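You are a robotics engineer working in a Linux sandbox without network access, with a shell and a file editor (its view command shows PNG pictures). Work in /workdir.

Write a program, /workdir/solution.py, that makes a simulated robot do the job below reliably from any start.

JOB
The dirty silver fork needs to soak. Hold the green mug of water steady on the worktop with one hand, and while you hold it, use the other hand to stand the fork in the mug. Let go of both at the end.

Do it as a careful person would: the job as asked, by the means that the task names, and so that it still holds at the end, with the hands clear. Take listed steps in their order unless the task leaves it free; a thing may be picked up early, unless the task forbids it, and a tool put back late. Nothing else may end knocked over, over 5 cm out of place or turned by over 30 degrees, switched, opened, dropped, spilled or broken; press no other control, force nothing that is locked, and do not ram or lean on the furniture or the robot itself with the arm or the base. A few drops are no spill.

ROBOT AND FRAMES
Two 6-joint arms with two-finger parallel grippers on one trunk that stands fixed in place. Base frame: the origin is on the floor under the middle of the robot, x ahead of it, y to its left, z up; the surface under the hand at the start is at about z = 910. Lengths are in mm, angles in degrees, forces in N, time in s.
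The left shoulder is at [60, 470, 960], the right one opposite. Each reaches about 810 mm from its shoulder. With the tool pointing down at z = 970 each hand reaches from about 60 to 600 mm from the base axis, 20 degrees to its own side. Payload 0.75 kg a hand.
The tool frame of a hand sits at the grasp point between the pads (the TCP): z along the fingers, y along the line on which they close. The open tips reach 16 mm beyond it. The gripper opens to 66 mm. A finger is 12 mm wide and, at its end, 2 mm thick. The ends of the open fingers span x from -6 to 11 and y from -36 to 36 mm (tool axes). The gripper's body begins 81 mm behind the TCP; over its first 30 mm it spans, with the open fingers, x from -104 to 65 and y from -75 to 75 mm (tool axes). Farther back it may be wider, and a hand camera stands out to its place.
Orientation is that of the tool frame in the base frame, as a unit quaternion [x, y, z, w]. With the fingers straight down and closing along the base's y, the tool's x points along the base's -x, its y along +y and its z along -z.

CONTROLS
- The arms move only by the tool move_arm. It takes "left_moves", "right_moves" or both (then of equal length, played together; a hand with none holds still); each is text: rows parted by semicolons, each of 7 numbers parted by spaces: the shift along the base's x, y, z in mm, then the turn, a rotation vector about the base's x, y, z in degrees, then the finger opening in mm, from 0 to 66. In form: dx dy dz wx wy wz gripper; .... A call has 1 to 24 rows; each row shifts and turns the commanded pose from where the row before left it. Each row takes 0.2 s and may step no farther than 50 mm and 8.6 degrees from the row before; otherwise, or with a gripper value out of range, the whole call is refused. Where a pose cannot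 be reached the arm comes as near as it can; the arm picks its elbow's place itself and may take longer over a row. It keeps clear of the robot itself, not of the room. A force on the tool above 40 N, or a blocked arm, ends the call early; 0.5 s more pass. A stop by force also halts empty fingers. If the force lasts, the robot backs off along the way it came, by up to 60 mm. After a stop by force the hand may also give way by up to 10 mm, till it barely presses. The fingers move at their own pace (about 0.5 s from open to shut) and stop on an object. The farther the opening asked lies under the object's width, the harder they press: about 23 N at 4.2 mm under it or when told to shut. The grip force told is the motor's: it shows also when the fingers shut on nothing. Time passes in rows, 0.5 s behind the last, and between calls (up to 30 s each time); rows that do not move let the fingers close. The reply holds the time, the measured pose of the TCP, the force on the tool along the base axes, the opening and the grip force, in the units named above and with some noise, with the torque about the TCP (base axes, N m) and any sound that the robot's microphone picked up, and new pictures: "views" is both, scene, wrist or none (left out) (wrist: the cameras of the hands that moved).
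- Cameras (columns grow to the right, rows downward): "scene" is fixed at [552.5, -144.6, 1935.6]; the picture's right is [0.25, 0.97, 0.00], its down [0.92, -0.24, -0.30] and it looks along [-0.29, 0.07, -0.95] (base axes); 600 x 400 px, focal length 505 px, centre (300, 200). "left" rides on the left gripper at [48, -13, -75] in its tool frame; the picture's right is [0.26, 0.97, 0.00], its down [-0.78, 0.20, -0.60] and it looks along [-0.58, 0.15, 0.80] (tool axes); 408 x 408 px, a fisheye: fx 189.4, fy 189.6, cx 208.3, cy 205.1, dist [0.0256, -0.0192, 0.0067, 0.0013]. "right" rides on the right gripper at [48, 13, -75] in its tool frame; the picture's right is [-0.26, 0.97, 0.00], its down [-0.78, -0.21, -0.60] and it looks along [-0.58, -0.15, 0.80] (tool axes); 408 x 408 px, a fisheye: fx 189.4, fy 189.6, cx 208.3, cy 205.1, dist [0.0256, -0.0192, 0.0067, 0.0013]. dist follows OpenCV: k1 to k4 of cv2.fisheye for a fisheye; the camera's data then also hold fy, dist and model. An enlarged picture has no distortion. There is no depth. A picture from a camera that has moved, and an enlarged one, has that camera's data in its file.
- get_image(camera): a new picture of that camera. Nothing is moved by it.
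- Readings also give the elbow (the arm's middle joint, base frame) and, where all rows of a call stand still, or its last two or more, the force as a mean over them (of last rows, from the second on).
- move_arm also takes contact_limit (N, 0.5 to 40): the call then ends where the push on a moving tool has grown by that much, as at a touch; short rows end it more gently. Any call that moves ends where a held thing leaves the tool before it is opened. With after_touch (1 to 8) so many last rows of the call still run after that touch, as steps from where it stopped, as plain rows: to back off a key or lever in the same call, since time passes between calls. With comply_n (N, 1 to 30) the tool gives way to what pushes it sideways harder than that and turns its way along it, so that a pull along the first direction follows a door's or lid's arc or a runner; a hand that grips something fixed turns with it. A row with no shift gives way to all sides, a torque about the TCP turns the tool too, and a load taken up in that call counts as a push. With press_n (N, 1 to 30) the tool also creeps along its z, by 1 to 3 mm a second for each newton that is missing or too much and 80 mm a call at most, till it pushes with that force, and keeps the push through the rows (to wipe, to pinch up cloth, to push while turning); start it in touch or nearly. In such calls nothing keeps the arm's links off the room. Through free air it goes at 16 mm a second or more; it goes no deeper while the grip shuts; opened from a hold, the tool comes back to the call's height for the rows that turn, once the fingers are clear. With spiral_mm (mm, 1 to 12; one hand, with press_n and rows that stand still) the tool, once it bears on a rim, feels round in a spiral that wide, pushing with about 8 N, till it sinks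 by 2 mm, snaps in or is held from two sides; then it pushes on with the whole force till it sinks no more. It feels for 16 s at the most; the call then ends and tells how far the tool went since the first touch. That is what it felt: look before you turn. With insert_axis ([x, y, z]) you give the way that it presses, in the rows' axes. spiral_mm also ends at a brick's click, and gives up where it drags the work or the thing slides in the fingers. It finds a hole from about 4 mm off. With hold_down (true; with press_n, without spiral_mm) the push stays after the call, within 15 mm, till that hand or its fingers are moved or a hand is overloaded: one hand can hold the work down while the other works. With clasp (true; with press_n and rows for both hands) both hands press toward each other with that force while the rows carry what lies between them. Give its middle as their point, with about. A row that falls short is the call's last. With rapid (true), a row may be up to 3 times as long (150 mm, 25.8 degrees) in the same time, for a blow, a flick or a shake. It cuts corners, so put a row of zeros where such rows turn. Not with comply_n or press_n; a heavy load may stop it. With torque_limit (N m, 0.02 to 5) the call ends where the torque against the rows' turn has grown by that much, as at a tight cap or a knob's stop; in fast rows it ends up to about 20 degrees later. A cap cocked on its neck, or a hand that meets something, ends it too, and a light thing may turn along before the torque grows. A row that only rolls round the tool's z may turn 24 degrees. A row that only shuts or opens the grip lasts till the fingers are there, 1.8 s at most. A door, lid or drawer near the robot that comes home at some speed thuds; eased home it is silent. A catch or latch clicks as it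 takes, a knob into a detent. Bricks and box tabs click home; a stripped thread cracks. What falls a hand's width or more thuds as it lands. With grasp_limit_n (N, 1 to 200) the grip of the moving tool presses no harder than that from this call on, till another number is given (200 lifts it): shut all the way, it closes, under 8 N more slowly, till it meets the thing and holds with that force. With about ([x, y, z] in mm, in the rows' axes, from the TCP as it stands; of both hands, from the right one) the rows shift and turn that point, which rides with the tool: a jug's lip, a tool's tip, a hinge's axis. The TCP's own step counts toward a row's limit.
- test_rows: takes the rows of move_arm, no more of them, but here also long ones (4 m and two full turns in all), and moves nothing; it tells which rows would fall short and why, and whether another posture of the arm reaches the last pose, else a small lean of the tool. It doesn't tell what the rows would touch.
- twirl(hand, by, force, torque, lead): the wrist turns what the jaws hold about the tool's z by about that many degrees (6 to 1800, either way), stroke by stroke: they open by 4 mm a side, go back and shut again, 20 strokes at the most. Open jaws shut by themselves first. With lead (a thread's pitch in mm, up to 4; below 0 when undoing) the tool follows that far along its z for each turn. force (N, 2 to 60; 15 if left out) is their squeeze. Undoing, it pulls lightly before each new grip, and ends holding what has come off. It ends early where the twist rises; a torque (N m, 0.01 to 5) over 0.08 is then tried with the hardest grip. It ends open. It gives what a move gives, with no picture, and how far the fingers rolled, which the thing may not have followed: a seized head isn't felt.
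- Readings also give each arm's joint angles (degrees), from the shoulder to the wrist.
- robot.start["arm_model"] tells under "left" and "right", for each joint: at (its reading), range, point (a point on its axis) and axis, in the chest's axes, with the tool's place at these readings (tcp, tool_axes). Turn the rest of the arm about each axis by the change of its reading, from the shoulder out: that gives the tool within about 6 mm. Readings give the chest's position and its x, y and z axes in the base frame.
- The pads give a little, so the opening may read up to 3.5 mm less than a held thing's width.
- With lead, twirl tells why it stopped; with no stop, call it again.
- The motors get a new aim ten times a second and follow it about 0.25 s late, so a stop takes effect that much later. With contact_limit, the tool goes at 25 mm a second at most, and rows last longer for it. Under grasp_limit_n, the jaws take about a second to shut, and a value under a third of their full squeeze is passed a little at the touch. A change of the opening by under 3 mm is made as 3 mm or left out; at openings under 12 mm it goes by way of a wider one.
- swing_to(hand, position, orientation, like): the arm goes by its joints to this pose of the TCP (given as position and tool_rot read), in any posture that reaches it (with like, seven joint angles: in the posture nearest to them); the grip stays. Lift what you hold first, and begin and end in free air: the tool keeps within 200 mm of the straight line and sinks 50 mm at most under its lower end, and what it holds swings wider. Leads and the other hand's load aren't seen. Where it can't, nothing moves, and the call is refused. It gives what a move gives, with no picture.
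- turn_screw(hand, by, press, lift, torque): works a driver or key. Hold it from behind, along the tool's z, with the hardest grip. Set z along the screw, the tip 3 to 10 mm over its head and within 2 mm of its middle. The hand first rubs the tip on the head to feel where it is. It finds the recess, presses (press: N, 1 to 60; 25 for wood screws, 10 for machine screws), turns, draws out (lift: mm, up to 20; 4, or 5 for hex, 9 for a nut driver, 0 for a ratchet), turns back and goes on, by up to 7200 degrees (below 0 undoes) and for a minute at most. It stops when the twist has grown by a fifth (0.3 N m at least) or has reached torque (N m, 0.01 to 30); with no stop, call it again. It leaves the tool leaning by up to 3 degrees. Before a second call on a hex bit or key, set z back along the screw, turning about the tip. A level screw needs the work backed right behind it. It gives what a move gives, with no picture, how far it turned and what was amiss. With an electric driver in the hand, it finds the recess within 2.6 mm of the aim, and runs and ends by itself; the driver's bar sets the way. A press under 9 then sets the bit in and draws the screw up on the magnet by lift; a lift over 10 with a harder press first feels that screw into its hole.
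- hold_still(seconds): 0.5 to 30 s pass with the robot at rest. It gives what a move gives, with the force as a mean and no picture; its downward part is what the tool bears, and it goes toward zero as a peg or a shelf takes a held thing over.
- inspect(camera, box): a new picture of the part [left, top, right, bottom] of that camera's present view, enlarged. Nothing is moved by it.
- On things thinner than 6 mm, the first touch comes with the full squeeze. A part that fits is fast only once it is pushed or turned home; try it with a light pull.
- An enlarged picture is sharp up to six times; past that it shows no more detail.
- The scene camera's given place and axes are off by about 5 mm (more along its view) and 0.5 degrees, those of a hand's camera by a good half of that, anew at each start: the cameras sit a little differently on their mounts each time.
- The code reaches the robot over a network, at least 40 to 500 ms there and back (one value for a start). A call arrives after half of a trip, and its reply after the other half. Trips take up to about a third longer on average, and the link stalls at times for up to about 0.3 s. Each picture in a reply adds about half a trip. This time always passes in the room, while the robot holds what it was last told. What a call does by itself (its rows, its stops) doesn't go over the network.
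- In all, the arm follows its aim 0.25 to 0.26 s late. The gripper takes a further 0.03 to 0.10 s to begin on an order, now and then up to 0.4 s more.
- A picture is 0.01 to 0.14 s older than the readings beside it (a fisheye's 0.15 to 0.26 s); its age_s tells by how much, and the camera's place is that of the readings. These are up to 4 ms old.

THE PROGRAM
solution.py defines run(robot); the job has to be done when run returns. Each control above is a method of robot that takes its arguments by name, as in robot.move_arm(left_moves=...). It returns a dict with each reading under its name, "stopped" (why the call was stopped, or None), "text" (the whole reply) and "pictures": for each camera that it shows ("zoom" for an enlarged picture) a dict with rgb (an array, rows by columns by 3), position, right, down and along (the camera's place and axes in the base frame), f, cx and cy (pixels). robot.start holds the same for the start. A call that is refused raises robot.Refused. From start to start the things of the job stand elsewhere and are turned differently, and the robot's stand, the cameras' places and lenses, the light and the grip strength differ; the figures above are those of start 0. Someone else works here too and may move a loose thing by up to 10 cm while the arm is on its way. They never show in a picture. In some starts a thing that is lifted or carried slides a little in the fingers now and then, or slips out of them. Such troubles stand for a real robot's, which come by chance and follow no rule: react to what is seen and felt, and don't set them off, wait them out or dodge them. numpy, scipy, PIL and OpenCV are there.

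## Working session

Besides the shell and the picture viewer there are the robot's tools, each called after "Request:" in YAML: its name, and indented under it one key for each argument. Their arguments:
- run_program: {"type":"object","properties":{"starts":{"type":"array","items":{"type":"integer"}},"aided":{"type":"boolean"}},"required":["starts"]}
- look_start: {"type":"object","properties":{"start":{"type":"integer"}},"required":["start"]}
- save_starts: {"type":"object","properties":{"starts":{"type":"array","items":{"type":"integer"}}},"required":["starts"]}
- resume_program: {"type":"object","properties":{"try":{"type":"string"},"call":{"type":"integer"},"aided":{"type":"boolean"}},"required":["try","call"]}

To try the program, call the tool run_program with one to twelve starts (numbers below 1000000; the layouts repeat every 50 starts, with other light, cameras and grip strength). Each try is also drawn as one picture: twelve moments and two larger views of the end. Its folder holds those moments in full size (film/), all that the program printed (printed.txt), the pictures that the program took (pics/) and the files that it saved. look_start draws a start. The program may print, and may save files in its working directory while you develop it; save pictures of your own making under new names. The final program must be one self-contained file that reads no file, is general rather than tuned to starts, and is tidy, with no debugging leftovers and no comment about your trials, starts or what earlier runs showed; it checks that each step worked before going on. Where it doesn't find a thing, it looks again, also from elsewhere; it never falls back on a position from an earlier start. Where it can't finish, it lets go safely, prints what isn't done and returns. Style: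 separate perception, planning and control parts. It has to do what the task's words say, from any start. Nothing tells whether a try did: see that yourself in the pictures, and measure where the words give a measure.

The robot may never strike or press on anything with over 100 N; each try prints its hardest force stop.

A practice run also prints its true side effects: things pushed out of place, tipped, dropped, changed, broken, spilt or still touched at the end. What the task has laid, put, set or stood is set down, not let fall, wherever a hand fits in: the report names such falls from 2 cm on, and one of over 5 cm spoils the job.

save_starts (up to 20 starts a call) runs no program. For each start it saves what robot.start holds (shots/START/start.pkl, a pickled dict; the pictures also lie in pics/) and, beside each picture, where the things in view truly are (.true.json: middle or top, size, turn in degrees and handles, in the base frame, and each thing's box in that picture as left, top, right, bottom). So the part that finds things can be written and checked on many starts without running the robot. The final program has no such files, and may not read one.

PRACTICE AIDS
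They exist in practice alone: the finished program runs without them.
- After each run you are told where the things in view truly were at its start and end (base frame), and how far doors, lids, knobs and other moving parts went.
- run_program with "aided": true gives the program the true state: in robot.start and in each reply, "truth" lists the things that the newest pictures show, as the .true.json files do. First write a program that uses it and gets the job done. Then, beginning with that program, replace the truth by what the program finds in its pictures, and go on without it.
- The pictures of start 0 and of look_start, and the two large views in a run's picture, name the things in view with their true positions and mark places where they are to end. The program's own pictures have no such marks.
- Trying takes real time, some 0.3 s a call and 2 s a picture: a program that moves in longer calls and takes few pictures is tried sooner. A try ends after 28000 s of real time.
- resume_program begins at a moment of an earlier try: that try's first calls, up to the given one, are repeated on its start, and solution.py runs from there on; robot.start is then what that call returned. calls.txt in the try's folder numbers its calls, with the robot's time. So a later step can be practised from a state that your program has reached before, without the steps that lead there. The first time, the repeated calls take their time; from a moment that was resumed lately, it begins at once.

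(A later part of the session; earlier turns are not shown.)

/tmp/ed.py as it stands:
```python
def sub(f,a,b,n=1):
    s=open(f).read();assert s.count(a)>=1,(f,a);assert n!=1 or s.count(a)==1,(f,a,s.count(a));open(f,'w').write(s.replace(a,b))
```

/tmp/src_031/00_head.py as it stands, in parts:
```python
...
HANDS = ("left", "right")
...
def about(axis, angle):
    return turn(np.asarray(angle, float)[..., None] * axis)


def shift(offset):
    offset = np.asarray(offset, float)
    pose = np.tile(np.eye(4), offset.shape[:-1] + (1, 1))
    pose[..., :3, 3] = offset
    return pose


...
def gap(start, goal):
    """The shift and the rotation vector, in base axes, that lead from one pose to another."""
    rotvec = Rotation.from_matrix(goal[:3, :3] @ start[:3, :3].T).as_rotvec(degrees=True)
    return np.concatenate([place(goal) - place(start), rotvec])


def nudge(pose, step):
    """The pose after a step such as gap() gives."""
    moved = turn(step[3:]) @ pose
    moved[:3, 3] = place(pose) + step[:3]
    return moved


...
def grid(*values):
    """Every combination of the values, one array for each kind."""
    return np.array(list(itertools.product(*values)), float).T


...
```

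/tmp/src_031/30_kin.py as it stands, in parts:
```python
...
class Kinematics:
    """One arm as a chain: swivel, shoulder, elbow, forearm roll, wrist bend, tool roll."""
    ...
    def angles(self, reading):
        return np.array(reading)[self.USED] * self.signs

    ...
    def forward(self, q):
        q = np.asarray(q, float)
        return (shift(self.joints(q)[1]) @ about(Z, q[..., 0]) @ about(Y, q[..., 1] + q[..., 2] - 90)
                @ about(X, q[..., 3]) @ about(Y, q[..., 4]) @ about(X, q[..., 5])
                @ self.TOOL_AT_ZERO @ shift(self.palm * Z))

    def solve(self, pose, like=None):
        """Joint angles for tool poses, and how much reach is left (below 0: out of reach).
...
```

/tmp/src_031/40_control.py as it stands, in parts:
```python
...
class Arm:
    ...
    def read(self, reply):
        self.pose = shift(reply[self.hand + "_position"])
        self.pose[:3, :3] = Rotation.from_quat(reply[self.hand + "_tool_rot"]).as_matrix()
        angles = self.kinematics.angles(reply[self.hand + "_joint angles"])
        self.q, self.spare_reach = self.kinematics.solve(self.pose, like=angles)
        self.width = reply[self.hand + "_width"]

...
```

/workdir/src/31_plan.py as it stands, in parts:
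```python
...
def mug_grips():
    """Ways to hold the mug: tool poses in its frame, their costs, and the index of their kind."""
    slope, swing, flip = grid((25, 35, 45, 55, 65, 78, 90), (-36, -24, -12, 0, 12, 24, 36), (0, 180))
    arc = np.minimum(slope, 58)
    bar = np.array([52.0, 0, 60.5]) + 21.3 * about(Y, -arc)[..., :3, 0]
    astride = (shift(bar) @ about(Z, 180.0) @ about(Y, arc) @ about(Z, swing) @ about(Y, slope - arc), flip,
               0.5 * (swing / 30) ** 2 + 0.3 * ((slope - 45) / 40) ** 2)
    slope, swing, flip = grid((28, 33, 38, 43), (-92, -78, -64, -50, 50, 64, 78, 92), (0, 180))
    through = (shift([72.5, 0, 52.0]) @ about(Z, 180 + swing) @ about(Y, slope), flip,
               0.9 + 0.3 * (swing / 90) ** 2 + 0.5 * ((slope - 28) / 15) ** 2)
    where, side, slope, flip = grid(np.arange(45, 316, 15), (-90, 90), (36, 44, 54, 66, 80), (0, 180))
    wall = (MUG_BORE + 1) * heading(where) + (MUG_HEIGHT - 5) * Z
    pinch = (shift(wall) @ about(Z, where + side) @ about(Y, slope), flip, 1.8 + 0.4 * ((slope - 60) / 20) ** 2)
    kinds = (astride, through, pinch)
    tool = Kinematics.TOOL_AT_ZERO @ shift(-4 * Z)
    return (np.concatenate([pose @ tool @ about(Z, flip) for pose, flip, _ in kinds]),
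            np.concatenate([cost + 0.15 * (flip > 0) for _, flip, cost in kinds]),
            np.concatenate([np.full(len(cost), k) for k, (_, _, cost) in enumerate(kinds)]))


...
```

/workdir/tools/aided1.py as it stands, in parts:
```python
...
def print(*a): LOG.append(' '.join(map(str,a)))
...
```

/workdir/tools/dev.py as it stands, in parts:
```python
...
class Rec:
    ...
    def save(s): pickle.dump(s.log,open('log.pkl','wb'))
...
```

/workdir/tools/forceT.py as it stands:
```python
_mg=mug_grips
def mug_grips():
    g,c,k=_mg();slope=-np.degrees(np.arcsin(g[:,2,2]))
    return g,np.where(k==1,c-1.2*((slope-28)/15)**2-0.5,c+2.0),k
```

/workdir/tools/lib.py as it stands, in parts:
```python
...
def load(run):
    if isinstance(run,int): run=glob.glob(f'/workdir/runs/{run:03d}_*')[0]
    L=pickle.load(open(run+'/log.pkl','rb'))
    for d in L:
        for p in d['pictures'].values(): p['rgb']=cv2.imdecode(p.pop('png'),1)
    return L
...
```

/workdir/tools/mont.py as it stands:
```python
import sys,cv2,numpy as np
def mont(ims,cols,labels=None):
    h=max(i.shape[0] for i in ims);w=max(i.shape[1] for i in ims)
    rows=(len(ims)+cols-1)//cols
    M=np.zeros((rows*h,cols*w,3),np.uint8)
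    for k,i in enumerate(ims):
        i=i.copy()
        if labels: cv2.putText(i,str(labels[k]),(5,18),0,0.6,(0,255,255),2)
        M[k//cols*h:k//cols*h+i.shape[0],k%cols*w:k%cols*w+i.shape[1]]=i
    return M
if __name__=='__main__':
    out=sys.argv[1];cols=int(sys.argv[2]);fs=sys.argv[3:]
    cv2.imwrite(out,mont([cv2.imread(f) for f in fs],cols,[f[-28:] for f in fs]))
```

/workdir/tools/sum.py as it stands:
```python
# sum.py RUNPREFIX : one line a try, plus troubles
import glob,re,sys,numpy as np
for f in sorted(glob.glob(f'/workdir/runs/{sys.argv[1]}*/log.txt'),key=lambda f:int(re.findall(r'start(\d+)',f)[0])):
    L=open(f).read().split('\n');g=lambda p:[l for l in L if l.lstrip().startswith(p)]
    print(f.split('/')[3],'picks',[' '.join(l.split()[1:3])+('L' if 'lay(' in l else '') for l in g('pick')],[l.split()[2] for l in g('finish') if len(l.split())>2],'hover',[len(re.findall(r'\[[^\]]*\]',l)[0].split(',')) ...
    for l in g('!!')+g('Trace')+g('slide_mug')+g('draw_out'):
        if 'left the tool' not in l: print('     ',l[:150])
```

Request:
run_program:
  starts: [82,132,87,88,89,135,125,100,124,136]
  aided: true

```text
start 82: the program ran to its end; ended at 132 s after 68 calls; force stops 0; side effects: none; picture: runs/032_start82/film.png
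truly, at the start (base frame, mm): dirty mug middle [443.0, 138.0, 957.0], turned -10.0 degrees; dirty fork middle [367.0, 25.0, 921.0], turned -15.0 degrees; mug coffee top [425.0, 141.0, 917.0], turned -10.0 degrees; dirty spoon middle [400.0, -282.0, 919.0], turned -90.0 degrees; dirty mug middle [590.0, 312.0, 963.0], turned -90.0 degrees; dishwasher program dial middle [290.0, 129.0, 777.0], turned to 0.0 degrees (shut 0.0, open 240.0); round trivet middle [588.0, 326.0, 913.0], turned -90.0 degrees; cereal bowl middle [635.0, -625.0, 944.0], turned -90.0 degrees; top drawer middle [512.0, -512.0, 779.0], slid to 0.0 (shut 0.0, open 475.0); cucumber end middle [651.0, -625.0, 924.0], turned -90.0 degrees
truly, at the end (base frame, mm): dirty mug middle [441.0, 144.0, 957.0], turned -8.0 degrees; dirty fork middle [396.0, 138.0, 996.0], turned 14.0 degrees; mug coffee top [423.0, 146.0, 917.0], turned -8.0 degrees; sink stopper middle [335.0, 571.0, 918.0], turned -105.0 degrees; dirty spoon middle [400.0, -282.0, 919.0], turned -90.0 degrees; dirty mug middle [590.0, 312.0, 963.0], turned -90.0 degrees; round trivet middle [588.0, 326.0, 913.0], turned -90.0 degrees
truly, parts that move: dishwasher program dial turns from 0 (shut) to 240 (open) degrees: 0 at the start, 0 to 0 on the way, 0 at the end; top drawer slides from 0 (shut) to 475 (open) mm: 0 at the start, 0 to 0 on the way, 0 at the end; disposer button slides from 0 (shut) to 6 (open) mm: -0 at the start, -0 to -0 on the way, -0 at the end
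Done: the fork stands in the mug, and both hands are clear.

start 132: the program ran to its end; ended at 119 s after 61 calls; force stops 0; side effects: none; picture: runs/032_start132/film.png
truly, at the start (base frame, mm): dirty mug middle [443.0, 138.0, 957.0], turned -10.0 degrees; dirty fork middle [367.0, 25.0, 921.0], turned -15.0 degrees; mug coffee top [425.0, 141.0, 917.0], turned -10.0 degrees; dirty spoon middle [400.0, -282.0, 919.0], turned -90.0 degrees; dirty mug middle [590.0, 312.0, 963.0], turned -90.0 degrees; dishwasher program dial middle [290.0, 129.0, 777.0], turned to 0.0 degrees (shut 0.0, open 240.0); round trivet middle [588.0, 326.0, 913.0], turned -90.0 degrees; cereal bowl middle [635.0, -625.0, 944.0], turned -90.0 degrees; top drawer middle [512.0, -512.0, 779.0], slid to 0.0 (shut 0.0, open 475.0); cucumber end middle [651.0, -625.0, 924.0], turned -90.0 degrees; dirty dinner plate middle [675.0, -405.0, 922.0], turned -90.0 degrees
truly, at the end (base frame, mm): dirty mug middle [442.0, 147.0, 957.0], turned -3.0 degrees; dirty fork middle [396.0, 142.0, 996.0], turned 12.0 degrees; mug coffee top [424.0, 148.0, 917.0], turned -3.0 degrees; sink stopper middle [335.0, 571.0, 918.0], turned -105.0 degrees; dirty spoon middle [400.0, -282.0, 919.0], turned -90.0 degrees; dirty mug middle [590.0, 312.0, 963.0], turned -90.0 degrees; round trivet middle [588.0, 326.0, 913.0], turned -90.0 degrees
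truly, parts that move: dishwasher program dial turns from 0 (shut) to 240 (open) degrees: 0 at the start, 0 to 0 on the way, 0 at the end; top drawer slides from 0 (shut) to 475 (open) mm: 0 at the start, 0 to 0 on the way, 0 at the end; disposer button slides from 0 (shut) to 6 (open) mm: -0 at the start, -0 to -0 on the way, -0 at the end
Done: the fork stands in the mug, and both hands are clear.

start 87: the program ran to its end; ended at 175 s after 86 calls; force stops 0; side effects: none; picture: runs/032_start87/film.png
truly, at the start (base frame, mm): dirty mug middle [485.0, 162.0, 957.0], turned 151.0 degrees; dirty fork middle [551.0, -83.0, 921.0], turned -120.0 degrees; mug coffee top [501.0, 153.0, 917.0], turned 151.0 degrees; dirty spoon middle [450.0, -267.0, 919.0], turned -90.0 degrees; dishwasher program dial middle [340.0, 179.0, 777.0], turned to 0.0 degrees (shut 0.0, open 240.0); dishwasher power button middle [349.0, 237.0, 771.0], slid to -0.0 (shut 0.0, open 2.0); dirty mug middle [640.0, 362.0, 963.0], turned -90.0 degrees; carrot end middle [673.0, -559.0, 924.0], turned -90.0 degrees
truly, at the end (base frame, mm): dirty mug middle [485.0, 162.0, 957.0], turned 152.0 degrees; dirty fork middle [487.0, 129.0, 997.0], turned 59.0 degrees; mug coffee top [501.0, 154.0, 917.0], turned 152.0 degrees; dirty spoon middle [450.0, -267.0, 919.0], turned -90.0 degrees; sink stopper middle [385.0, 621.0, 918.0], turned -105.0 degrees; dirty mug middle [640.0, 362.0, 963.0], turned -90.0 degrees
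truly, parts that move: dishwasher program dial turns from 0 (shut) to 240 (open) degrees: 0 at the start, 0 to 0 on the way, 0 at the end; dishwasher power button slides from 0 (shut) to 2 (open) mm: -0 at the start, -0 to -0 on the way, -0 at the end; dishwasher start button slides from 0 (shut) to 2 (open) mm: -0 at the start, -0 to -0 on the way, -0 at the end; top drawer slides from 0 (shut) to 475 (open) mm: 0 at the start, 0 to 0 on the way, 0 at the end; second drawer slides from 0 (shut) to 475 (open) mm: 0 at the start, 0 to 0 on the way, 0 at the end
Done: the fork stands in the mug, and both hands are clear.

start 88: the program ran to its end; ended at 263 s after 135 calls; force stops 0; side effects: none; picture: runs/032_start88/film.png
truly, at the start (base frame, mm): dirty mug middle [328.0, 271.0, 957.0], turned 160.0 degrees; dirty fork middle [462.0, 37.0, 921.0], turned 15.0 degrees; mug coffee top [345.0, 265.0, 917.0], turned 160.0 degrees; dirty spoon middle [350.0, -217.0, 919.0], turned -90.0 degrees; dirty mug middle [540.0, 362.0, 963.0], turned -90.0 degrees; round trivet middle [538.0, 376.0, 913.0], turned -90.0 degrees; carrot end middle [573.0, -559.0, 924.0], turned -90.0 degrees; cereal bowl middle [585.0, -575.0, 944.0], turned -90.0 degrees; carrot end middle [571.0, -590.0, 924.0], turned -90.0 degrees; cucumber end middle [601.0, -575.0, 924.0], turned -90.0 degrees; dishwasher program dial middle [240.0, 179.0, 777.0], turned to 0.0 degrees (shut 0.0, open 240.0); sink stopper middle [285.0, 621.0, 918.0], turned -105.0 degrees; dirty tumbler middle [540.0, -715.0, 956.0], turned -90.0 degrees; top drawer middle [462.0, -462.0, 779.0], slid to 0.0 (shut 0.0, open 475.0); dirty dinner plate middle [625.0, -355.0, 922.0],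 turned -90.0 degrees
truly, at the end (base frame, mm): dirty mug middle [332.0, 265.0, 957.0], turned 173.0 degrees; dirty fork middle [332.0, 239.0, 997.0], turned 50.0 degrees; mug coffee top [349.0, 262.0, 917.0], turned 173.0 degrees; dirty mug middle [540.0, 362.0, 963.0], turned -90.0 degrees; sink stopper middle [285.0, 621.0, 918.0], turned -105.0 degrees; dirty spoon middle [350.0, -217.0, 919.0], turned -90.0 degrees; round trivet middle [538.0, 376.0, 913.0], turned -90.0 degrees; carrot end middle [573.0, -559.0, 924.0], turned -90.0 degrees; cereal bowl middle [585.0, -575.0, 944.0], turned -90.0 degrees; carrot end middle [571.0, -590.0, 924.0], turned -90.0 degrees; cucumber end middle [601.0, -575.0, 924.0], turned -90.0 degrees; dirty dinner plate middle [625.0, -355.0, 922.0], turned -90.0 degrees
truly, parts that move: dishwasher program dial turns from 0 (shut) to 240 (open) degrees: 0 at the start, 0 to 0 on the way, 0 at the end; top drawer slides from 0 (shut) to 475 (open) mm: 0 at the start, 0 to 0 on the way, 0 at the end; disposer button slides from 0 (shut) to 6 (open) mm: -0 at the start, -0 to -0 on the way, -0 at the end; dishwasher power button slides from 0 (shut) to 2 (open) mm: -0 at the start, -0 to -0 on the way, -0 at the end
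Done: the fork stands in the mug, and both hands are clear.

start 89: the program ran to its end; ended at 150 s after 82 calls; force stops 0; side effects: none; picture: runs/032_start89/film.png
truly, at the start (base frame, mm): dirty mug middle [389.0, 104.0, 957.0], turned -172.0 degrees; dirty fork middle [416.0, -34.0, 921.0], turned 1.0 degrees; dirty spoon middle [386.0, -350.0, 919.0], turned -90.0 degrees; dirty mug middle [540.0, 362.0, 963.0], turned -90.0 degrees; carrot end middle [573.0, -559.0, 924.0], turned -90.0 degrees; cereal bowl middle [585.0, -575.0, 944.0], turned -90.0 degrees; carrot end middle [571.0, -590.0, 924.0], turned -90.0 degrees; dishwasher program dial middle [240.0, 179.0, 777.0], turned to 0.0 degrees (shut 0.0, open 240.0); round trivet middle [538.0, 376.0, 913.0], turned -90.0 degrees; cucumber end middle [601.0, -575.0, 924.0], turned -90.0 degrees; dirty tumbler middle [540.0, -715.0, 956.0], turned -90.0 degrees; top drawer middle [462.0, -462.0, 779.0], slid to 0.0 (shut 0.0, open 475.0); dirty dinner plate middle [625.0, -355.0, 922.0], turned -90.0 degrees
truly, at the end (base frame, mm): dirty mug middle [393.0, 98.0, 957.0], turned -160.0 degrees; dirty fork middle [413.0, 76.0, 996.0], turned 94.0 degrees; mug coffee top [410.0, 104.0, 917.0], turned -160.0 degrees; dirty spoon middle [386.0, -350.0, 919.0], turned -90.0 degrees; dirty mug middle [540.0, 362.0, 963.0], turned -90.0 degrees; round trivet middle [538.0, 376.0, 913.0], turned -90.0 degrees; cereal bowl middle [585.0, -575.0, 944.0], turned -90.0 degrees; carrot end middle [573.0, -559.0, 924.0], turned -90.0 degrees; carrot end middle [571.0, -590.0, 924.0], turned -90.0 degrees; cucumber end middle [601.0, -575.0, 924.0], turned -90.0 degrees
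truly, parts that move: dishwasher program dial turns from 0 (shut) to 240 (open) degrees: 0 at the start, 0 to 0 on the way, 0 at the end; top drawer slides from 0 (shut) to 475 (open) mm: 0 at the start, 0 to 0 on the way, 0 at the end; disposer button slides from 0 (shut) to 6 (open) mm: -0 at the start, -0 to -0 on the way, -0 at the end; wall cupboard light button slides from 0 (shut) to 2 (open) mm: -0 at the start, -0 to -0 on the way, -0 at the end
Done: the fork stands in the mug, and both hands are clear.

start 135: the program ran to its end; ended at 298 s after 145 calls; force stops 0; side effects: none; picture: runs/032_start135/film.png
truly, at the start (base frame, mm): dirty mug middle [489.0, 110.0, 957.0], turned 133.0 degrees; dirty fork middle [508.0, -130.0, 921.0], turned 162.0 degrees; mug coffee top [501.0, 97.0, 917.0], turned 133.0 degrees; dishwasher program dial middle [340.0, 129.0, 777.0], turned to 0.0 degrees (shut 0.0, open 240.0); dirty spoon middle [450.0, -300.0, 919.0], turned -90.0 degrees; dirty mug middle [640.0, 312.0, 963.0], turned -90.0 degrees; round trivet middle [638.0, 326.0, 913.0], turned -90.0 degrees
truly, at the end (base frame, mm): dirty mug middle [487.0, 112.0, 957.0], turned 137.0 degrees; dirty fork middle [473.0, 92.0, 997.0], turned 18.0 degrees; mug coffee top [501.0, 99.0, 917.0], turned 137.0 degrees; sink stopper middle [385.0, 571.0, 918.0], turned -105.0 degrees; dirty spoon middle [450.0, -300.0, 919.0], turned -90.0 degrees; dirty mug middle [640.0, 312.0, 963.0], turned -90.0 degrees
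truly, parts that move: dishwasher program dial turns from 0 (shut) to 240 (open) degrees: 0 at the start, 0 to 0 on the way, 0 at the end; dishwasher start button slides from 0 (shut) to 2 (open) mm: -0 at the start, -0 to -0 on the way, -0 at the end; top drawer slides from 0 (shut) to 475 (open) mm: 0 at the start, 0 to 0 on the way, 0 at the end; dishwasher power button slides from 0 (shut) to 2 (open) mm: -0 at the start, -0 to -0 on the way, -0 at the end; disposer button slides from 0 (shut) to 6 (open) mm: -0 at the start, -0 to -0 on the way, -0 at the end
Done: the fork stands in the mug, and both hands are clear.

start 125: the program ran to its end; ended at 127 s after 67 calls; force stops 0; side effects: none; picture: runs/032_start125/film.png
truly, at the start (base frame, mm): dirty mug middle [472.0, 110.0, 957.0], turned 2.0 degrees; dirty fork middle [375.0, -15.0, 921.0], turned -147.0 degrees; mug coffee top [454.0, 109.0, 917.0], turned 2.0 degrees; dirty spoon middle [317.0, -300.0, 919.0], turned -90.0 degrees; carrot end middle [573.0, -509.0, 924.0], turned -90.0 degrees; cereal bowl middle [585.0, -525.0, 944.0], turned -90.0 degrees; carrot end middle [571.0, -540.0, 924.0], turned -90.0 degrees; dirty tumbler middle [540.0, -665.0, 956.0], turned -90.0 degrees; dirty mug middle [540.0, 412.0, 963.0], turned -90.0 degrees; dishwasher program dial middle [240.0, 229.0, 777.0], turned to 0.0 degrees (shut 0.0, open 240.0); cucumber end middle [601.0, -525.0, 924.0], turned -90.0 degrees; round trivet middle [538.0, 426.0, 913.0], turned -90.0 degrees; top drawer middle [462.0, -412.0, 779.0], slid to 0.0 (shut 0.0, open 475.0); dirty dinner plate middle [625.0, -305.0, 922.0], turned -90.0 degrees
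truly, at the end (base frame, mm): dirty mug middle [474.0, 107.0, 957.0], turned -3.0 degrees; dirty fork middle [466.0, 83.0, 998.0], turned 113.0 degrees; mug coffee top [456.0, 108.0, 917.0], turned -3.0 degrees; dirty spoon middle [317.0, -300.0, 919.0], turned -90.0 degrees; dirty mug middle [540.0, 412.0, 963.0], turned -90.0 degrees; round trivet middle [538.0, 426.0, 913.0], turned -90.0 degrees; sink stopper middle [285.0, 671.0, 918.0], turned -105.0 degrees; cereal bowl middle [585.0, -525.0, 944.0], turned -90.0 degrees; carrot end middle [573.0, -509.0, 924.0], turned -90.0 degrees; carrot end middle [571.0, -540.0, 924.0], turned -90.0 degrees; cucumber end middle [601.0, -525.0, 924.0], turned -90.0 degrees; dirty tumbler middle [540.0, -665.0, 956.0], turned -90.0 degrees
truly, parts that move: dishwasher program dial turns from 0 (shut) to 240 (open) degrees: 0 at the start, 0 to 0 on the way, 0 at the end; top drawer slides from 0 (shut) to 475 (open) mm: 0 at the start, 0 to 0 on the way, 0 at the end; second drawer slides from 0 (shut) to 475 (open) mm: 0 at the start, 0 to 0 on the way, 0 at the end; disposer button slides from 0 (shut) to 6 (open) mm: -0 at the start, -0 to -0 on the way, -0 at the end
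Done: the fork stands in the mug, and both hands are clear.

start 100: the program ran to its end; ended at 240 s after 108 calls; force stops 0; side effects: none; picture: runs/032_start100/film.png
truly, at the start (base frame, mm): dirty mug middle [410.0, 220.0, 957.0], turned -43.0 degrees; dirty fork middle [447.0, -51.0, 921.0], turned -40.0 degrees; mug coffee top [397.0, 232.0, 917.0], turned -43.0 degrees; dirty spoon middle [400.0, -283.0, 919.0], turned -90.0 degrees; dishwasher program dial middle [290.0, 179.0, 777.0], turned to 0.0 degrees (shut 0.0, open 240.0); dirty mug middle [590.0, 362.0, 963.0], turned -90.0 degrees; cereal bowl middle [635.0, -575.0, 944.0], turned -90.0 degrees; round trivet middle [588.0, 376.0, 913.0], turned -90.0 degrees; top drawer middle [512.0, -462.0, 779.0], slid to 0.0 (shut 0.0, open 475.0); cucumber end middle [651.0, -575.0, 924.0], turned -90.0 degrees; dirty tumbler middle [590.0, -715.0, 956.0], turned -90.0 degrees
truly, at the end (base frame, mm): dirty mug middle [410.0, 220.0, 957.0], turned -42.0 degrees; dirty fork middle [423.0, 227.0, 998.0], turned 169.0 degrees; mug coffee top [397.0, 232.0, 917.0], turned -42.0 degrees; dirty spoon middle [400.0, -283.0, 919.0], turned -90.0 degrees; sink stopper middle [335.0, 621.0, 918.0], turned -105.0 degrees; dirty mug middle [590.0, 362.0, 963.0], turned -90.0 degrees; round trivet middle [588.0, 376.0, 913.0], turned -90.0 degrees
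truly, parts that move: dishwasher program dial turns from 0 (shut) to 240 (open) degrees: 0 at the start, 0 to 0 on the way, 0 at the end; top drawer slides from 0 (shut) to 475 (open) mm: 0 at the start, 0 to 0 on the way, 0 at the end; disposer button slides from 0 (shut) to 6 (open) mm: -0 at the start, -0 to -0 on the way, -0 at the end
Done: the fork stands in the mug, and both hands are clear.

start 124: the program ran to its end; ended at 153 s after 83 calls; force stops 0; side effects: none; picture: runs/032_start124/film.png
truly, at the start (base frame, mm): dirty mug middle [527.0, 10.0, 957.0], turned -151.0 degrees; dirty fork middle [436.0, -239.0, 921.0], turned -113.0 degrees; mug coffee top [543.0, 19.0, 917.0], turned -151.0 degrees; sink stopper middle [285.0, 471.0, 918.0], turned -105.0 degrees; dirty spoon middle [350.0, -391.0, 919.0], turned -90.0 degrees; dirty mug middle [540.0, 212.0, 963.0], turned -90.0 degrees; dishwasher program dial middle [240.0, 29.0, 777.0], turned to 0.0 degrees (shut 0.0, open 240.0); round trivet middle [538.0, 226.0, 913.0], turned -90.0 degrees
truly, at the end (base frame, mm): dirty mug middle [523.0, 7.0, 957.0], turned -155.0 degrees; dirty fork middle [529.0, 39.0, 998.0], turned -67.0 degrees; mug coffee top [539.0, 15.0, 917.0], turned -155.0 degrees; dirty spoon middle [350.0, -391.0, 919.0], turned -90.0 degrees; sink stopper middle [285.0, 471.0, 918.0], turned -105.0 degrees; dirty mug middle [540.0, 212.0, 963.0], turned -90.0 degrees; dirty dinner plate middle [625.0, -505.0, 922.0], turned -90.0 degrees; tap spout middle [716.0, 649.0, 1225.0], turned to 50.0 degrees (shut -50.0, open 50.0)
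truly, parts that move: dishwasher program dial turns from 0 (shut) to 240 (open) degrees: 0 at the start, 0 to 0 on the way, 0 at the end; tap spout turns from -50 (shut) to 50 (open) degrees: 50 at the start, 50 to 50 on the way, 50 at the end; disposer button slides from 0 (shut) to 6 (open) mm: -0 at the start, -0 to -0 on the way, -0 at the end
Done: the fork stands in the mug, and both hands are clear.

start 136: the program ran to its end; ended at 284 s after 156 calls; force stops 0; side effects: none; picture: runs/032_start136/film.png
truly, at the start (base frame, mm): dirty mug middle [427.0, 299.0, 957.0], turned 58.0 degrees; dirty fork middle [579.0, -37.0, 921.0], turned 60.0 degrees; mug coffee top [417.0, 284.0, 917.0], turned 58.0 degrees; dirty spoon middle [400.0, -237.0, 919.0], turned -90.0 degrees; dirty mug middle [590.0, 362.0, 963.0], turned -90.0 degrees; round trivet middle [588.0, 376.0, 913.0], turned -90.0 degrees; sink stopper middle [335.0, 621.0, 918.0], turned -105.0 degrees; dishwasher program dial middle [290.0, 179.0, 777.0], turned to 0.0 degrees (shut 0.0, open 240.0); cereal bowl middle [635.0, -575.0, 944.0], turned -90.0 degrees; top drawer middle [512.0, -462.0, 779.0], slid to 0.0 (shut 0.0, open 475.0); cucumber end middle [651.0, -575.0, 924.0], turned -90.0 degrees; dirty tumbler middle [590.0, -715.0, 956.0], turned -90.0 degrees
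truly, at the end (base frame, mm): dirty mug middle [444.0, 266.0, 957.0], turned 35.0 degrees; dirty fork middle [419.0, 229.0, 997.0], turned 75.0 degrees; mug coffee top [429.0, 256.0, 917.0], turned 35.0 degrees; dirty spoon middle [400.0, -237.0, 919.0], turned -90.0 degrees; sink stopper middle [335.0, 621.0, 918.0], turned -105.0 degrees; dirty mug middle [590.0, 362.0, 963.0], turned -90.0 degrees; round trivet middle [588.0, 376.0, 913.0], turned -90.0 degrees
truly, parts that move: dishwasher program dial turns from 0 (shut) to 240 (open) degrees: 0 at the start, 0 to 0 on the way, 0 at the end; top drawer slides from 0 (shut) to 475 (open) mm: 0 at the start, 0 to 0 on the way, 0 at the end; second drawer slides from 0 (shut) to 475 (open) mm: 0 at the start, 0 to 0 on the way, 0 at the end; disposer button slides from 0 (shut) to 6 (open) mm: -0 at the start, -0 to -0 on the way, -0 at the end
Done: the fork stands in the mug, and both hands are clear.
```

```bash
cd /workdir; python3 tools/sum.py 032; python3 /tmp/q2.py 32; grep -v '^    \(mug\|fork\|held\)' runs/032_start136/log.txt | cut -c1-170
```

```text
032_start82 picks ['2.3 left'] ['T'] hover [3, 6] ['[  1. -11.  20.]'] stand [] calls 94 real 246 clock 131.1
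032_start87 picks ['3.3 rightL', '0.6 right'] ['T'] hover [3] ['[12. -2. -3.]'] stand [] calls 116 real 312 clock 173.7
032_start88 picks ['0.1 right'] ['T', 'T', 'T', 'T'] hover [3, 3, 3, 3] ['[ 10. -20. -19.]', '[ 11. -16.  -4.]', '[ 14. -22. -13.]', '[ 14. -23. -13.]'] stand [] calls 181 real 488 clock 261.5
      !! hold_mug the left arm was stopped | F 330 204 1109 y54 t121 z1020 M 348 262 y167
      !! hold_mug the fingers have missed the mug | F 350 199 1120 y81 t122 z1032 M 347 262 y174
      !! lower_fork the right arm fell short | F 336 240 1007 y53 t119 z917 M 349 261 y173
      draw_out [-21.  -5.  -0.]
032_start89 picks ['-0.1 right'] ['T', 'T'] hover [3, 3] ['[-14.   1.   0.]', '[-15.   0.  -0.]'] stand [] calls 111 real 276 clock 149.8
      !! hold_mug the left arm was stopped | F 401 78 1133 y99 t108 z1037 M 411 103 y-162
032_start100 picks ['1.8 right', '2.5 left', '2.5 leftL', '2.2 left'] ['T'] hover [3] ['[ 5. -3. -0.]'] stand [] calls 152 real 402 clock 238.5
      !! take_fork the fingers have missed the fork | F 451 -47 921 y-43 t0 z910 M 396 232 y-43
      !! take_fork the fork slipped out of the fingers | F 455 -36 921 y-51 t0 z910 M 396 232 y-43
      !! take_fork the fork isn't where it was | F 453 24 921 y-54 t0 z910 M 396 232 y-43
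032_start124 picks ['1.7 rightL', '0.7 left'] ['T'] hover [3] ['[-12. -10.  -2.]'] stand [] calls 113 real 306 clock 152.9
032_start125 picks ['6.1 rightL', '4.7 right'] ['H'] hover [3] ['[-4.  2.  4.]'] stand [] calls 96 real 237 clock 126.3
      !! take_fork the fork isn't where it was | F 376 -111 921 y-146 t0 z910 M 453 109 y2
032_start132 picks ['3.2 left'] ['T'] hover [3] ['[ -1. -15.  11.]'] stand [] calls 82 real 211 clock 118.8
032_start135 picks ['2.1 right', '0.1 right'] ['T', 'T', 'T', 'T'] hover [3, 6, 3, 6, 3, 6] ['[-17.  -1.   9.]'] stand [] calls 205 real 544 clock 297.1
      !! approach_mug the tines aren't to be seen over the mug | F 479 59 1134 y54 t115 z1041 M 501 96 y133
      !! approach_mug the tines aren't to be seen over the mug | F 478 61 1138 y56 t116 z1045 M 501 96 y133
032_start136 picks ['2.4 right'] ['T', 'T', 'T', 'T'] hover [3, 6, 3, 3, 3] ['[-11.  20.   1.]', '[-13.  21.   0.]', '[-10.  19.   2.]', '[-8. 19. -2.]'] stand [] calls 209 real 564 clock 282.5
      !! lower_fork the right arm was stopped | F 404 257 1016 y66 t127 z931 M 423 284 y43
      !! lower_fork the right arm fell short | F 412 251 998 y67 t131 z917 M 425 273 y43
      !! hold_mug the fingers have missed the mug | F 391 242 1129 y66 t125 z1043 M 429 267 y34
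      draw_out [-22. -38.  -0.]
H 032_start125 l w15.3 at [62. -4. 78.] slope 59 swing   98 cam 1 | moved  2.4 y -5 | end  2.4 y -5
T 032_start100 r w16.2 at [73.  1. 53.] slope 28 swing  -78 cam 1 | moved  0.0 y  0 | end  0.3 y  1
T 032_start124 r w14.9 at [72. -2. 52.] slope 42 swing   49 cam 1 | moved  4.0 y -4 | end  5.4 y -4
T 032_start132 r w16.2 at [73. -2. 48.] slope 28 swing  -91 cam 1 | moved  2.1 y  1 | end  3.2 y  0
T 032_start135 l w17.2 at [72. -0. 50.] slope 42 swing  -49 cam 0 | moved  1.9 y  4 | end  3.1 y  4
T 032_start136 l w 0.4 at [73.  0. 51.] slope 43 swing   92 cam 1 | moved  5.5 y -7 | end  7.7 y -6
T 032_start136 l w 9.7 at [74. -0. 53.] slope 42 swing   92 cam 1 | moved  6.0 y -2 | end 25.9 y-15
T 032_start136 l w15.3 at [74. -0. 58.] slope 42 swing   92 cam 1 | moved  1.0 y  0 | end 18.5 y -8
T 032_start136 l w15.5 at [72. -0. 53.] slope 37 swing   92 cam 1 | moved  4.5 y -1 | end  2.1 y  2
T 032_start82  r w15.4 at [72.  0. 53.] slope 28 swing  -91 cam 1 | moved  1.0 y  1 | end  1.0 y  0
T 032_start87  l w16.1 at [69. -0. 53.] slope 42 swing  -49 cam 1 | moved  0.3 y  1 | end  0.3 y  1
T 032_start88  l w 0.0 at [73.  1. 51.] slope 43 swing  -50 cam 1 | moved  3.2 y  7 | end  5.3 y 13
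T 032_start88  l w 0.0 at [75.  2. 49.] slope 43 swing  -50 cam 1 | moved  1.0 y  7 | end  2.3 y  6
T 032_start88  l w15.2 at [72. -0. 51.] slope 42 swing  -50 cam 1 | moved  2.0 y -1 | end  3.0 y -1
T 032_start88  l w15.2 at [72. -0. 53.] slope 42 swing  -49 cam 1 | moved  1.0 y  0 | end  1.4 y  0
T 032_start89  l w 0.0 at [73.  2. 52.] slope 42 swing  -50 cam 1 | moved  5.1 y 10 | end  3.8 y 12
T 032_start89  l w16.8 at [72.  0. 53.] slope 42 swing  -49 cam 1 | moved  1.4 y  2 | end  1.4 y  2
survey fork(575 -19 910 y59) lie0 mug(411 300 910 y57) front 284.0 | F 579 -37 921 y60 t0 z910 M 417 283 y58
pick 2.4 right  x-70 pitch 62 cant 0 cam -1
draw_out [-22. -38.  -0.]
    touch True moved [ 0. -1. -9.  1. -1.  0.] above limit 22 w 34.4
take_fork w 9.5 | F 558 -75 961 y60 t1 z949 M 417 283 y58
find_mug_again (411 300 910 y57) | F 558 -75 961 y60 t1 z949 M 417 283 y58
finish 1.6 T facing -109
    raised_fork [42, 45, 48] [-12, 21, -1, 0, -1, -2] [0.66, 0.31, 0.03] [0.33, 0.09, 0.01] tips [ 404.  317. 1035.] | F 388 255 1120 y65 t127 z1035 M 417 283 y58
    raised_fork [42, 45, 48, 55, 58, 61] [-11, 20, 1, 0, -2, -2] [0.66, 0.3, 0.0, 0.38, 0.31, -0.01] [0.33, 0.11, -0.01, 0.17, 0.11, 0.01] tips [ 405.  317. 1037.] | F 38
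approach_mug err [-11.  20.   1.]
hold_mug w 9.7 | F 387 255 1122 y65 t127 z1037 M 422 285 y48
    touch False moved [ -3.  -5. -34.   1.  -0.  -0.] above limit 0 w 9.5
!! stop right 79 stopped in row 4 (left hand): the held thing left the tool; the commanded pose is now the  q [  60.   51.   51.  151.   23. -152.]
!! lower_fork the right arm was stopped | F 404 257 1016 y66 t127 z931 M 423 284 y43
find_mug_again (416 296 910 y46) | F 401 237 1134 y65 t128 z1050 M 420 279 y46
finish 1.8 T facing -109
    raised_fork [93, 96, 99] [-13, 21, 0, -1, 1, -3] [0.6, 0.34, 0.07] [0.34, 0.11, -0.0] tips [ 403.  314. 1042.] | F 388 252 1125 y65 t127 z1041 M 420 279 y46
approach_mug err [-13.  21.   0.]
hold_mug w 15.3 | F 388 252 1126 y65 t127 z1042 M 425 273 y43
    touch False moved [ -5.  -9. -42.   2.  -1.   0.] above limit -9 w 9.5
!! lower_fork the right arm fell short | F 412 251 998 y67 t131 z917 M 425 273 y43
find_mug_again (419 285 910 y46) | F 407 231 1136 y66 t135 z1059 M 424 268 y46
finish 1.4 T facing -109
    raised_fork [136, 139, 142] [-10, 19, 2, -1, 0, -2] [0.63, 0.38, 0.05] [0.35, 0.1, 0.02] tips [ 405.  301. 1042.] | F 391 242 1128 y66 t125 z1042 M 424 268 y46
approach_mug err [-10.  19.   2.]
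!! hold_mug the fingers have missed the mug | F 391 242 1129 y66 t125 z1043 M 429 267 y34
find_mug_again (421 278 910 y37) | F 391 241 1130 y66 t125 z1043 M 425 261 y37
finish 4.7 T facing -105
    raised_fork [166, 169, 172] [-8, 19, -2, -1, -1, -2] [0.65, 0.46, 0.05] [0.42, 0.09, 0.0] tips [ 412.  293. 1039.] | F 401 231 1125 y71 t125 z1039 M 425 261 y37
approach_mug err [-8. 19. -2.]
hold_mug w 15.5 | F 402 231 1124 y71 t125 z1037 M 431 259 y31
    touch False moved [ -1.  -3. -43.   0.  -0.  -0.] above limit -8 w 9.5
    touch True moved [ -2.  -7. -20.   3.  -2.  -0.] above limit 25 w 9.5
lower_fork 
find_mug_again (423 272 910 y34) | F 419 229 997 y75 t132 z917 M 428 255 y35
check_end | F 419 229 997 y75 t132 z917 M 428 255 y35
calls 209 real 564 clock 282.5
```

```bash
cd /workdir && cat > /tmp/e3.py <<'EOF'
exec(open('/tmp/ed.py').read())
sub('src/31_plan.py','''grid((28, 33, 38, 43), (-92, -78, -64, -50, 50, 64, 78, 92), (0, 180))
    through = (shift([72.5, 0, 52.0]) @ about(Z, 180 + swing) @ about(Y, slope), flip,
               0.9 + 0.3 * (swing / 90) ** 2 + 0.5 * ((slope - 28) / 15) ** 2)''','''grid((26, 30, 34), (-92, -78, -64, -50, 50, 64, 78, 92), (0, 180))
    through = (shift([72.5, 0, 54.0]) @ about(Z, 180 + swing) @ about(Y, slope), flip,
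               1.1 + 0.3 * (swing / 90) ** 2 + 0.4 * ((slope - 26) / 8) ** 2)''')
EOF
python3 /tmp/e3.py; python3 tools/trace.py 032_start136 64 128 | grep -v 'approach' | cut -c1-190; grep -v '^    \(mug\|fork\|held\)' runs/032_start88/log.txt | cut -c1-170
```

```text
66 hold_mug l 10 cmd [ 23. -34. -16.   3.  -2.   3.] g 30.0 pos [425. 357. 986.] q [ 13. -16. 134.  26.  19. -38.] F [-9.  5.  1.] w 30.1  
69 hold_mug l 15 cmd [ 28. -15. -23.  -2.  -1.  -3.] g 30.0 pos [454. 342. 965.] q [ 13.  -7. 131.  48.  15. -61.] F [-10.   4.   3.] w 29.5  
70 hold_mug l 2 cmd [-3.  1.  3.  0. -0. -0.] g 30.0 pos [454. 342. 964.] q [ 13.  -7. 131.  47.  16. -61.] F [-1. -0. -0.] w 29.9  
71 hold_mug l 6 cmd [0. 0. 0. 0. 0. 0.] g 0.0 pos [453. 340. 965.] q [ 13.  -7. 131.  47.  15. -60.] F [ 1. -1.  0.] w 9.7  
74 lower_fo r 8 cmd [ 10. -23.  -2.   1.  -1.   1.] g 0.0 pos [ 394.  190. 1155.] q [  60.   42.   51.  135.   16. -135.] F [11. 26. -4.] w 9.5  
75 lower_fo r 8 cmd [0. 0. 0. 0. 0. 0.] g 0.0 pos [ 393.  188. 1134.] q [  60.   42.   55.  144.   19. -145.] F [12. 27. -0.] w 9.5  P
76 lower_fo r 8 cmd [0. 0. 0. 0. 0. 0.] g 0.0 pos [ 391.  185. 1121.] q [  60.   42.   58.  150.   22. -150.] F [ 9. 20.  2.] w 9.5  P
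77 lower_fo r 10 cmd [ 17.  32. -79.  -3.   1.  -0.] g 0.0 pos [ 406.  211. 1059.] q [  60.   53.   49.  150.   22. -150.] F [-13. -28.   2.] w 9.5  
78 lower_fo r 4 cmd [-7. -6. 35.  3. -1.  0.] g 0.0 pos [ 404.  210. 1060.] q [  60.   52.   50.  151.   23. -152.] F [14. 29. -6.] w 9.5  
79 lower_fo r 4 cmd [-3. -2. 12.  0. -1.  0.] g 0.0 pos [ 402.  208. 1070.] q [  60.   51.   51.  151.   23. -152.] F [-1. -4.  1.] w 9.5 stopped in row 4 (left hand): the held thing left th
80  r 16 cmd [-11. -31. 149.   3.  -2.  -0.] g 0.0 pos [ 395.  189. 1192.] q [  60.   42.   45.  122.   13. -122.] F [ 2.  4. -7.] w 9.5  
81  r 4 cmd [  1.   1. -16.  -1.   1.   0.] g 0.0 pos [ 395.  188. 1186.] q [  60.   42.   46.  125.   13. -125.] F [ 8. 25. -5.] w 9.5  
82  l 3 cmd [0. 0. 0. 0. 0. 0.] g 30.0 pos [454. 341. 965.] q [ 13.  -8. 131.  48.  16. -62.] F [1. 2. 1.] w 29.7  
83  l 10 cmd [-47.  23.  41.   0.   1.   0.] g 30.0 pos [ 410.  361. 1004.] q [ 10. -20. 134.  34.  25. -49.] F [15. -4. -1.] w 30.1  
84  l 13 cmd [-91.  78. 237.  -1.   3.   5.] g 66.0 pos [ 322.  441. 1240.] q [-14. -35.  96.  28.  83. -35.] F [  4.  -1. -10.] w 66.1  
88  r 3 cmd [ -7.  26. -37.  -3.   1.  -0.] g 0.0 pos [ 386.  203. 1176.] q [  62.   44.   43.  119.   10. -119.] F [ -4. -19.   6.] w 9.5  
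91  r 3 cmd [-7. -5. 21.  2. -1.  0.] g 0.0 pos [ 384.  204. 1178.] q [  62.   44.   43.  123.   11. -123.] F [ 4. 16. -6.] w 9.5  
92  r 2 cmd [ 3.  1. -5. -0.  0. -0.] g 0.0 pos [ 383.  204. 1179.] q [  62.   44.   43.  123.   11. -123.] F [ 2.  4. -3.] w 9.5  
104 hold_mug l 7 cmd [ 26. -41. -26.   2.  -1.  -4.] g 30.0 pos [452. 343. 981.] q [  5.  -6. 125.  55.  34. -82.] F [-14.   2.   0.] w 30.1  
107 hold_mug l 8 cmd [ 16. -17. -24.  -0.  -0.   3.] g 30.0 pos [472. 327. 964.] q [  9.  -2. 125.  63.  27. -85.] F [-8.  7.  8.] w 29.9  
108 hold_mug l 4 cmd [-10.  -2. -12.   1.   1.  -2.] g 30.0 pos [471. 327. 963.] q [  9.  -2. 125.  62.  27. -85.] F [ 5.  4. 16.] w 29.0  
109 hold_mug l 3 cmd [-2.  0. -7.  1. -0. -1.] g 30.0 pos [471. 327. 963.] q [  9.  -2. 125.  62.  27. -85.] F [ 6. 12. 24.] w 29.2  
110 hold_mug l 3 cmd [-5. -3. -7.  1.  1. -2.] g 30.0 pos [470. 326. 962.] q [  9.  -2. 125.  62.  27. -85.] F [ 8. 12. 27.] w 28.6  
111 hold_mug l 3 cmd [-3. -1. -6.  1.  0. -1.] g 30.0 pos [469. 326. 962.] q [  9.  -2. 125.  62.  27. -86.] F [ 8. 14. 32.] w 28.1  
112 hold_mug l 2 cmd [ 4.  1. 12. -0. -2.  0.] g 30.0 pos [468. 326. 962.] q [  9.  -2. 125.  62.  27. -86.] F [ 7.  9. 25.] w 28.3  
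113 hold_mug l 6 cmd [0. 0. 0. 0. 0. 0.] g 0.0 pos [465. 321. 962.] q [  9.  -2. 126.  62.  27. -87.] F [-4.  6. 19.] w 15.3  
116 lower_fo r 11 cmd [ 14. -31.  -8.   1.  -0.   0.] g 0.0 pos [ 398.  179. 1155.] q [  59.   40.   55.  139.   17. -139.] F [12. 27. -3.] w 9.5  
117 lower_fo r 8 cmd [0. 0. 0. 0. 0. 0.] g 0.0 pos [ 397.  176. 1136.] q [  59.   40.   59.  146.   21. -147.] F [11. 23.  1.] w 9.5  P
118 lower_fo r 8 cmd [0. 0. 0. 0. 0. 0.] g 0.0 pos [ 396.  173. 1124.] q [  59.   40.   62.  151.   24. -152.] F [ 9. 18.  2.] w 9.5  P
119 lower_fo r 8 cmd [0. 0. 0. 0. 0. 0.] g 0.0 pos [ 393.  170. 1113.] q [  59.   40.   65.  154.   28. -156.] F [ 4. 10.  5.] w 9.5  P
120 lower_fo r 10 cmd [ 18.  36. -70.  -4.   2.   0.] g 0.0 pos [ 412.  202. 1053.] q [  59.   52.   52.  150.   24. -151.] F [-12. -26.   5.] w 9.5  
121 lower_fo r 6 cmd [-6. -7. 23.  2. -1.  0.] g 0.0 pos [ 409.  198. 1050.] q [  59.   50.   55.  151.   25. -152.] F [12. 23. -1.] w 9.5  
122  r 17 cmd [-10. -27. 129.   2.  -1.  -1.] g 0.0 pos [ 400.  181. 1157.] q [  59.   40.   53.  130.   15. -130.] F [ 2.  1. -8.] w 9.5  
123  r 4 cmd [-1. -4. 19.  1. -0.  0.] g 0.0 pos [ 400.  178. 1177.] q [  59.   39.   52.  128.   15. -128.] F [ 2.  3. -6.] w 9.5  
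124  l 3 cmd [0. 0. 0. 0. 0. 0.] g 30.0 pos [464. 323. 960.] q [  9.  -2. 126.  61.  27. -89.] F [ 1.  7. 20.] w 29.5  
125  l 10 cmd [-40.  32.  45.  -1.   1.   1.] g 30.0 pos [420. 352. 978.] q [  4. -11. 130.  50.  36. -81.] F [15. -3. -1.] w 30.2  
126  l 6 cmd [ 8.  2. 28. -3. -2.  2.] g 30.0 pos [424. 354. 999.] q [  4. -14. 129.  51.  37. -78.] F [  1.  -3. -10.] w 30.2  
127  l 14 cmd [-110.   86.  233.   -1.    5.   19.] g 66.0 pos [ 322.  441. 1239.] q [-14. -35.  97.  28.  83. -36.] F [  4.  -2. -10.] w 66.1  
survey fork(458 28 910 y14) lie0 mug(342 257 910 y160) front 236.0 | F 462 37 921 y15 t0 z910 M 345 264 y160
pick 0.1 right  x-52 pitch 60 cant 0 cam -1
draw_out [-21.  -5.  -0.]
    touch True moved [-1.  0. -5.  2. -1.  1.] above limit 28 w 33.1
take_fork w 9.0 | F 434 35 959 y15 t0 z948 M 345 264 y160
find_mug_again (342 257 910 y160) | F 434 35 959 y15 t0 z948 M 345 264 y160
finish 0.1 T facing -125
    raised_fork [41, 44, 47] [10, -20, -19, 2, 6, -3] [0.17, 0.39, 0.36] [0.41, 0.1, 0.49] tips [ 350.  233. 1016.] | F 330 204 1108 y54 t120 z1018 M 345 264 y160
approach_mug err [ 10. -20. -19.]
!! stop left 58 stopped in row 3 (left hand): the held thing left the tool; the commanded pose is now the  q [-13. -27. 147. -53.  49.  94.]
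!! hold_mug the left arm was stopped | F 330 204 1109 y54 t121 z1020 M 348 262 y167
find_mug_again (345 255 910 y167) | F 330 204 1108 y54 t120 z1019 M 348 262 y167
finish 0.1 T facing -100
    raised_fork [73, 76, 79] [11, -16, -4, 0, -1, 1] [0.5, 0.36, 0.49] [0.31, 0.19, 0.28] tips [ 355.  236. 1031.] | F 349 199 1120 y81 t122 z1031 M 348 262 y167
approach_mug err [ 11. -16.  -4.]
!! hold_mug the fingers have missed the mug | F 350 199 1120 y81 t122 z1032 M 347 262 y174
find_mug_again (344 254 910 y175) | F 350 199 1120 y81 t122 z1032 M 347 262 y174
finish 0.1 T facing -125
    raised_fork [103, 106, 109] [14, -22, -13, -1, 3, 3] [0.2, 0.39, 0.6] [0.34, 0.12, 0.29] tips [ 355.  230. 1023.] | F 334 204 1115 y54 t120 z1025 M 347 262 y174
approach_mug err [ 14. -22. -13.]
hold_mug w 15.2 | F 334 205 1115 y54 t120 z1025 M 349 261 y173
    touch False moved [ -2.  -7. -44.   2.  -0.   0.] above limit -11 w 9.0
!! lower_fork the right arm fell short | F 336 240 1007 y53 t119 z917 M 349 261 y173
find_mug_again (346 254 910 y174) | F 321 228 1130 y56 t121 z1040 M 349 261 y173
finish 0.1 T facing -125
    raised_fork [141, 144, 147] [14, -23, -13, -1, 4, 2] [0.18, 0.39, 0.48] [0.39, 0.1, 0.29] tips [ 356.  227. 1020.] | F 336 202 1111 y54 t119 z1021 M 349 261 y173
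approach_mug err [ 14. -23. -13.]
hold_mug w 15.2 | F 336 202 1112 y54 t119 z1022 M 349 262 y173
    touch False moved [ -1.   1. -40.   1.  -0.   0.] above limit -6 w 9.0
    touch True moved [  0.  -0. -24.   1.  -1.  -0.] above limit 28 w 9.0
lower_fork 
find_mug_again (347 255 910 y173) | F 332 239 997 y50 t132 z917 M 350 262 y173
check_end | F 332 239 997 y50 t132 z917 M 350 262 y173
calls 181 real 488 clock 261.5
```

```bash
cd /workdir && cat > /tmp/tau.py <<'EOF'
exec(open('/workdir/tools/lib.py').read())
import os
def jac(k,q):
    P=k.forward(q);return np.array([gap(P,k.forward(q+0.01*e))/0.01 for e in np.eye(6)])*[180/np.pi/1000]*3+0 if 0 else np.array([gap(P,k.forward(q+0.01*e))/0.01 for e in np.eye(6)])*np.r_[[0.18/np.pi]*3,1,1,1]
R=[]
runs=[r for r in sorted(glob.glob('/workdir/runs/0*')) if os.path.exists(r+'/log.pkl') and int(r.split('/')[-1][:3])>=28]
for n,run in enumerate(runs):
    L=pickle.load(open(run+'/log.pkl','rb'))
    if 'arm_model' not in L[0]: continue
    for h in HANDS:
        k=Kinematics(h,L[0])
        def P(d):
            p=shift(d[h+'_position']);p[:3,:3]=Rotation.from_quat(d[h+'_tool_rot']).as_matrix();return p
        cmd=P(L[0]);seg=0
        for d in L[1:]:
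            if d['call']!='move_arm' or h+'_moves' not in d['kw']: continue
            q=k.solve(P(d),like=k.angles(d[h+'_joint angles']))[0]
            tau=jac(k,q)@np.r_[d[h+'_force'],d[h+'_ft_torque']]
            if d['stopped'] or 'press_n' in d['kw']: break
            rows=np.array([r.split() for r in d['kw'][h+'_moves'].split(';')],float)
            for r in rows: cmd=nudge(cmd,r[:6])
            qc=k.solve(cmd,like=q)[0]
            R.append(np.r_[n*2+(h=='left'),q,qc-q,tau])
R=np.array(R);np.save('/tmp/tau.npy',R);print(R.shape)
np.set_printoptions(precision=2)
for j in range(6):
    q=R[:,1:7];y=R[:,7+j];t=R[:,13+j]
    ok=np.abs(q[:,4])>20
    A=np.column_stack([t,np.sin(np.radians(q[:,1]+11)),np.cos(np.radians(q[:,1]+q[:,2]-90)),np.ones(len(t))])
    c=np.linalg.lstsq(A[ok],y[ok],rcond=None)[0];res=(y-A@c)[ok]
    ids=R[ok,0];w=res-np.array([res[ids==i].mean() for i in ids])
    print(j,'sd',y[ok].std().round(2),'tau sd',t[ok].std().round(2),'coef',c,'res',res.std().round(2),'within',w.std().round(2))
EOF
python3 /tmp/tau.py
```

```text
(1059, 19)
0 sd 1.73 tau sd 1.41 coef [-0.03  0.06  3.5  -3.68] res 1.71 within 1.24
1 sd 1.32 tau sd 1.97 coef [-0.18  1.12 -5.26  4.  ] res 1.23 within 1.07
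2 sd 1.74 tau sd 3.98 coef [-0.09 -1.36  5.98 -4.92] res 1.63 within 1.21
3 sd 2.73 tau sd 0.62 coef [-0.63 -0.48 -1.78  1.95] res 2.68 within 1.94
4 sd 1.98 tau sd 2.71 coef [-0.01  0.9  -3.27  1.44] res 1.96 within 1.2
5 sd 2.84 tau sd 0.1 coef [-2.46  0.46  3.71 -3.69] res 2.81 within 2.0
```

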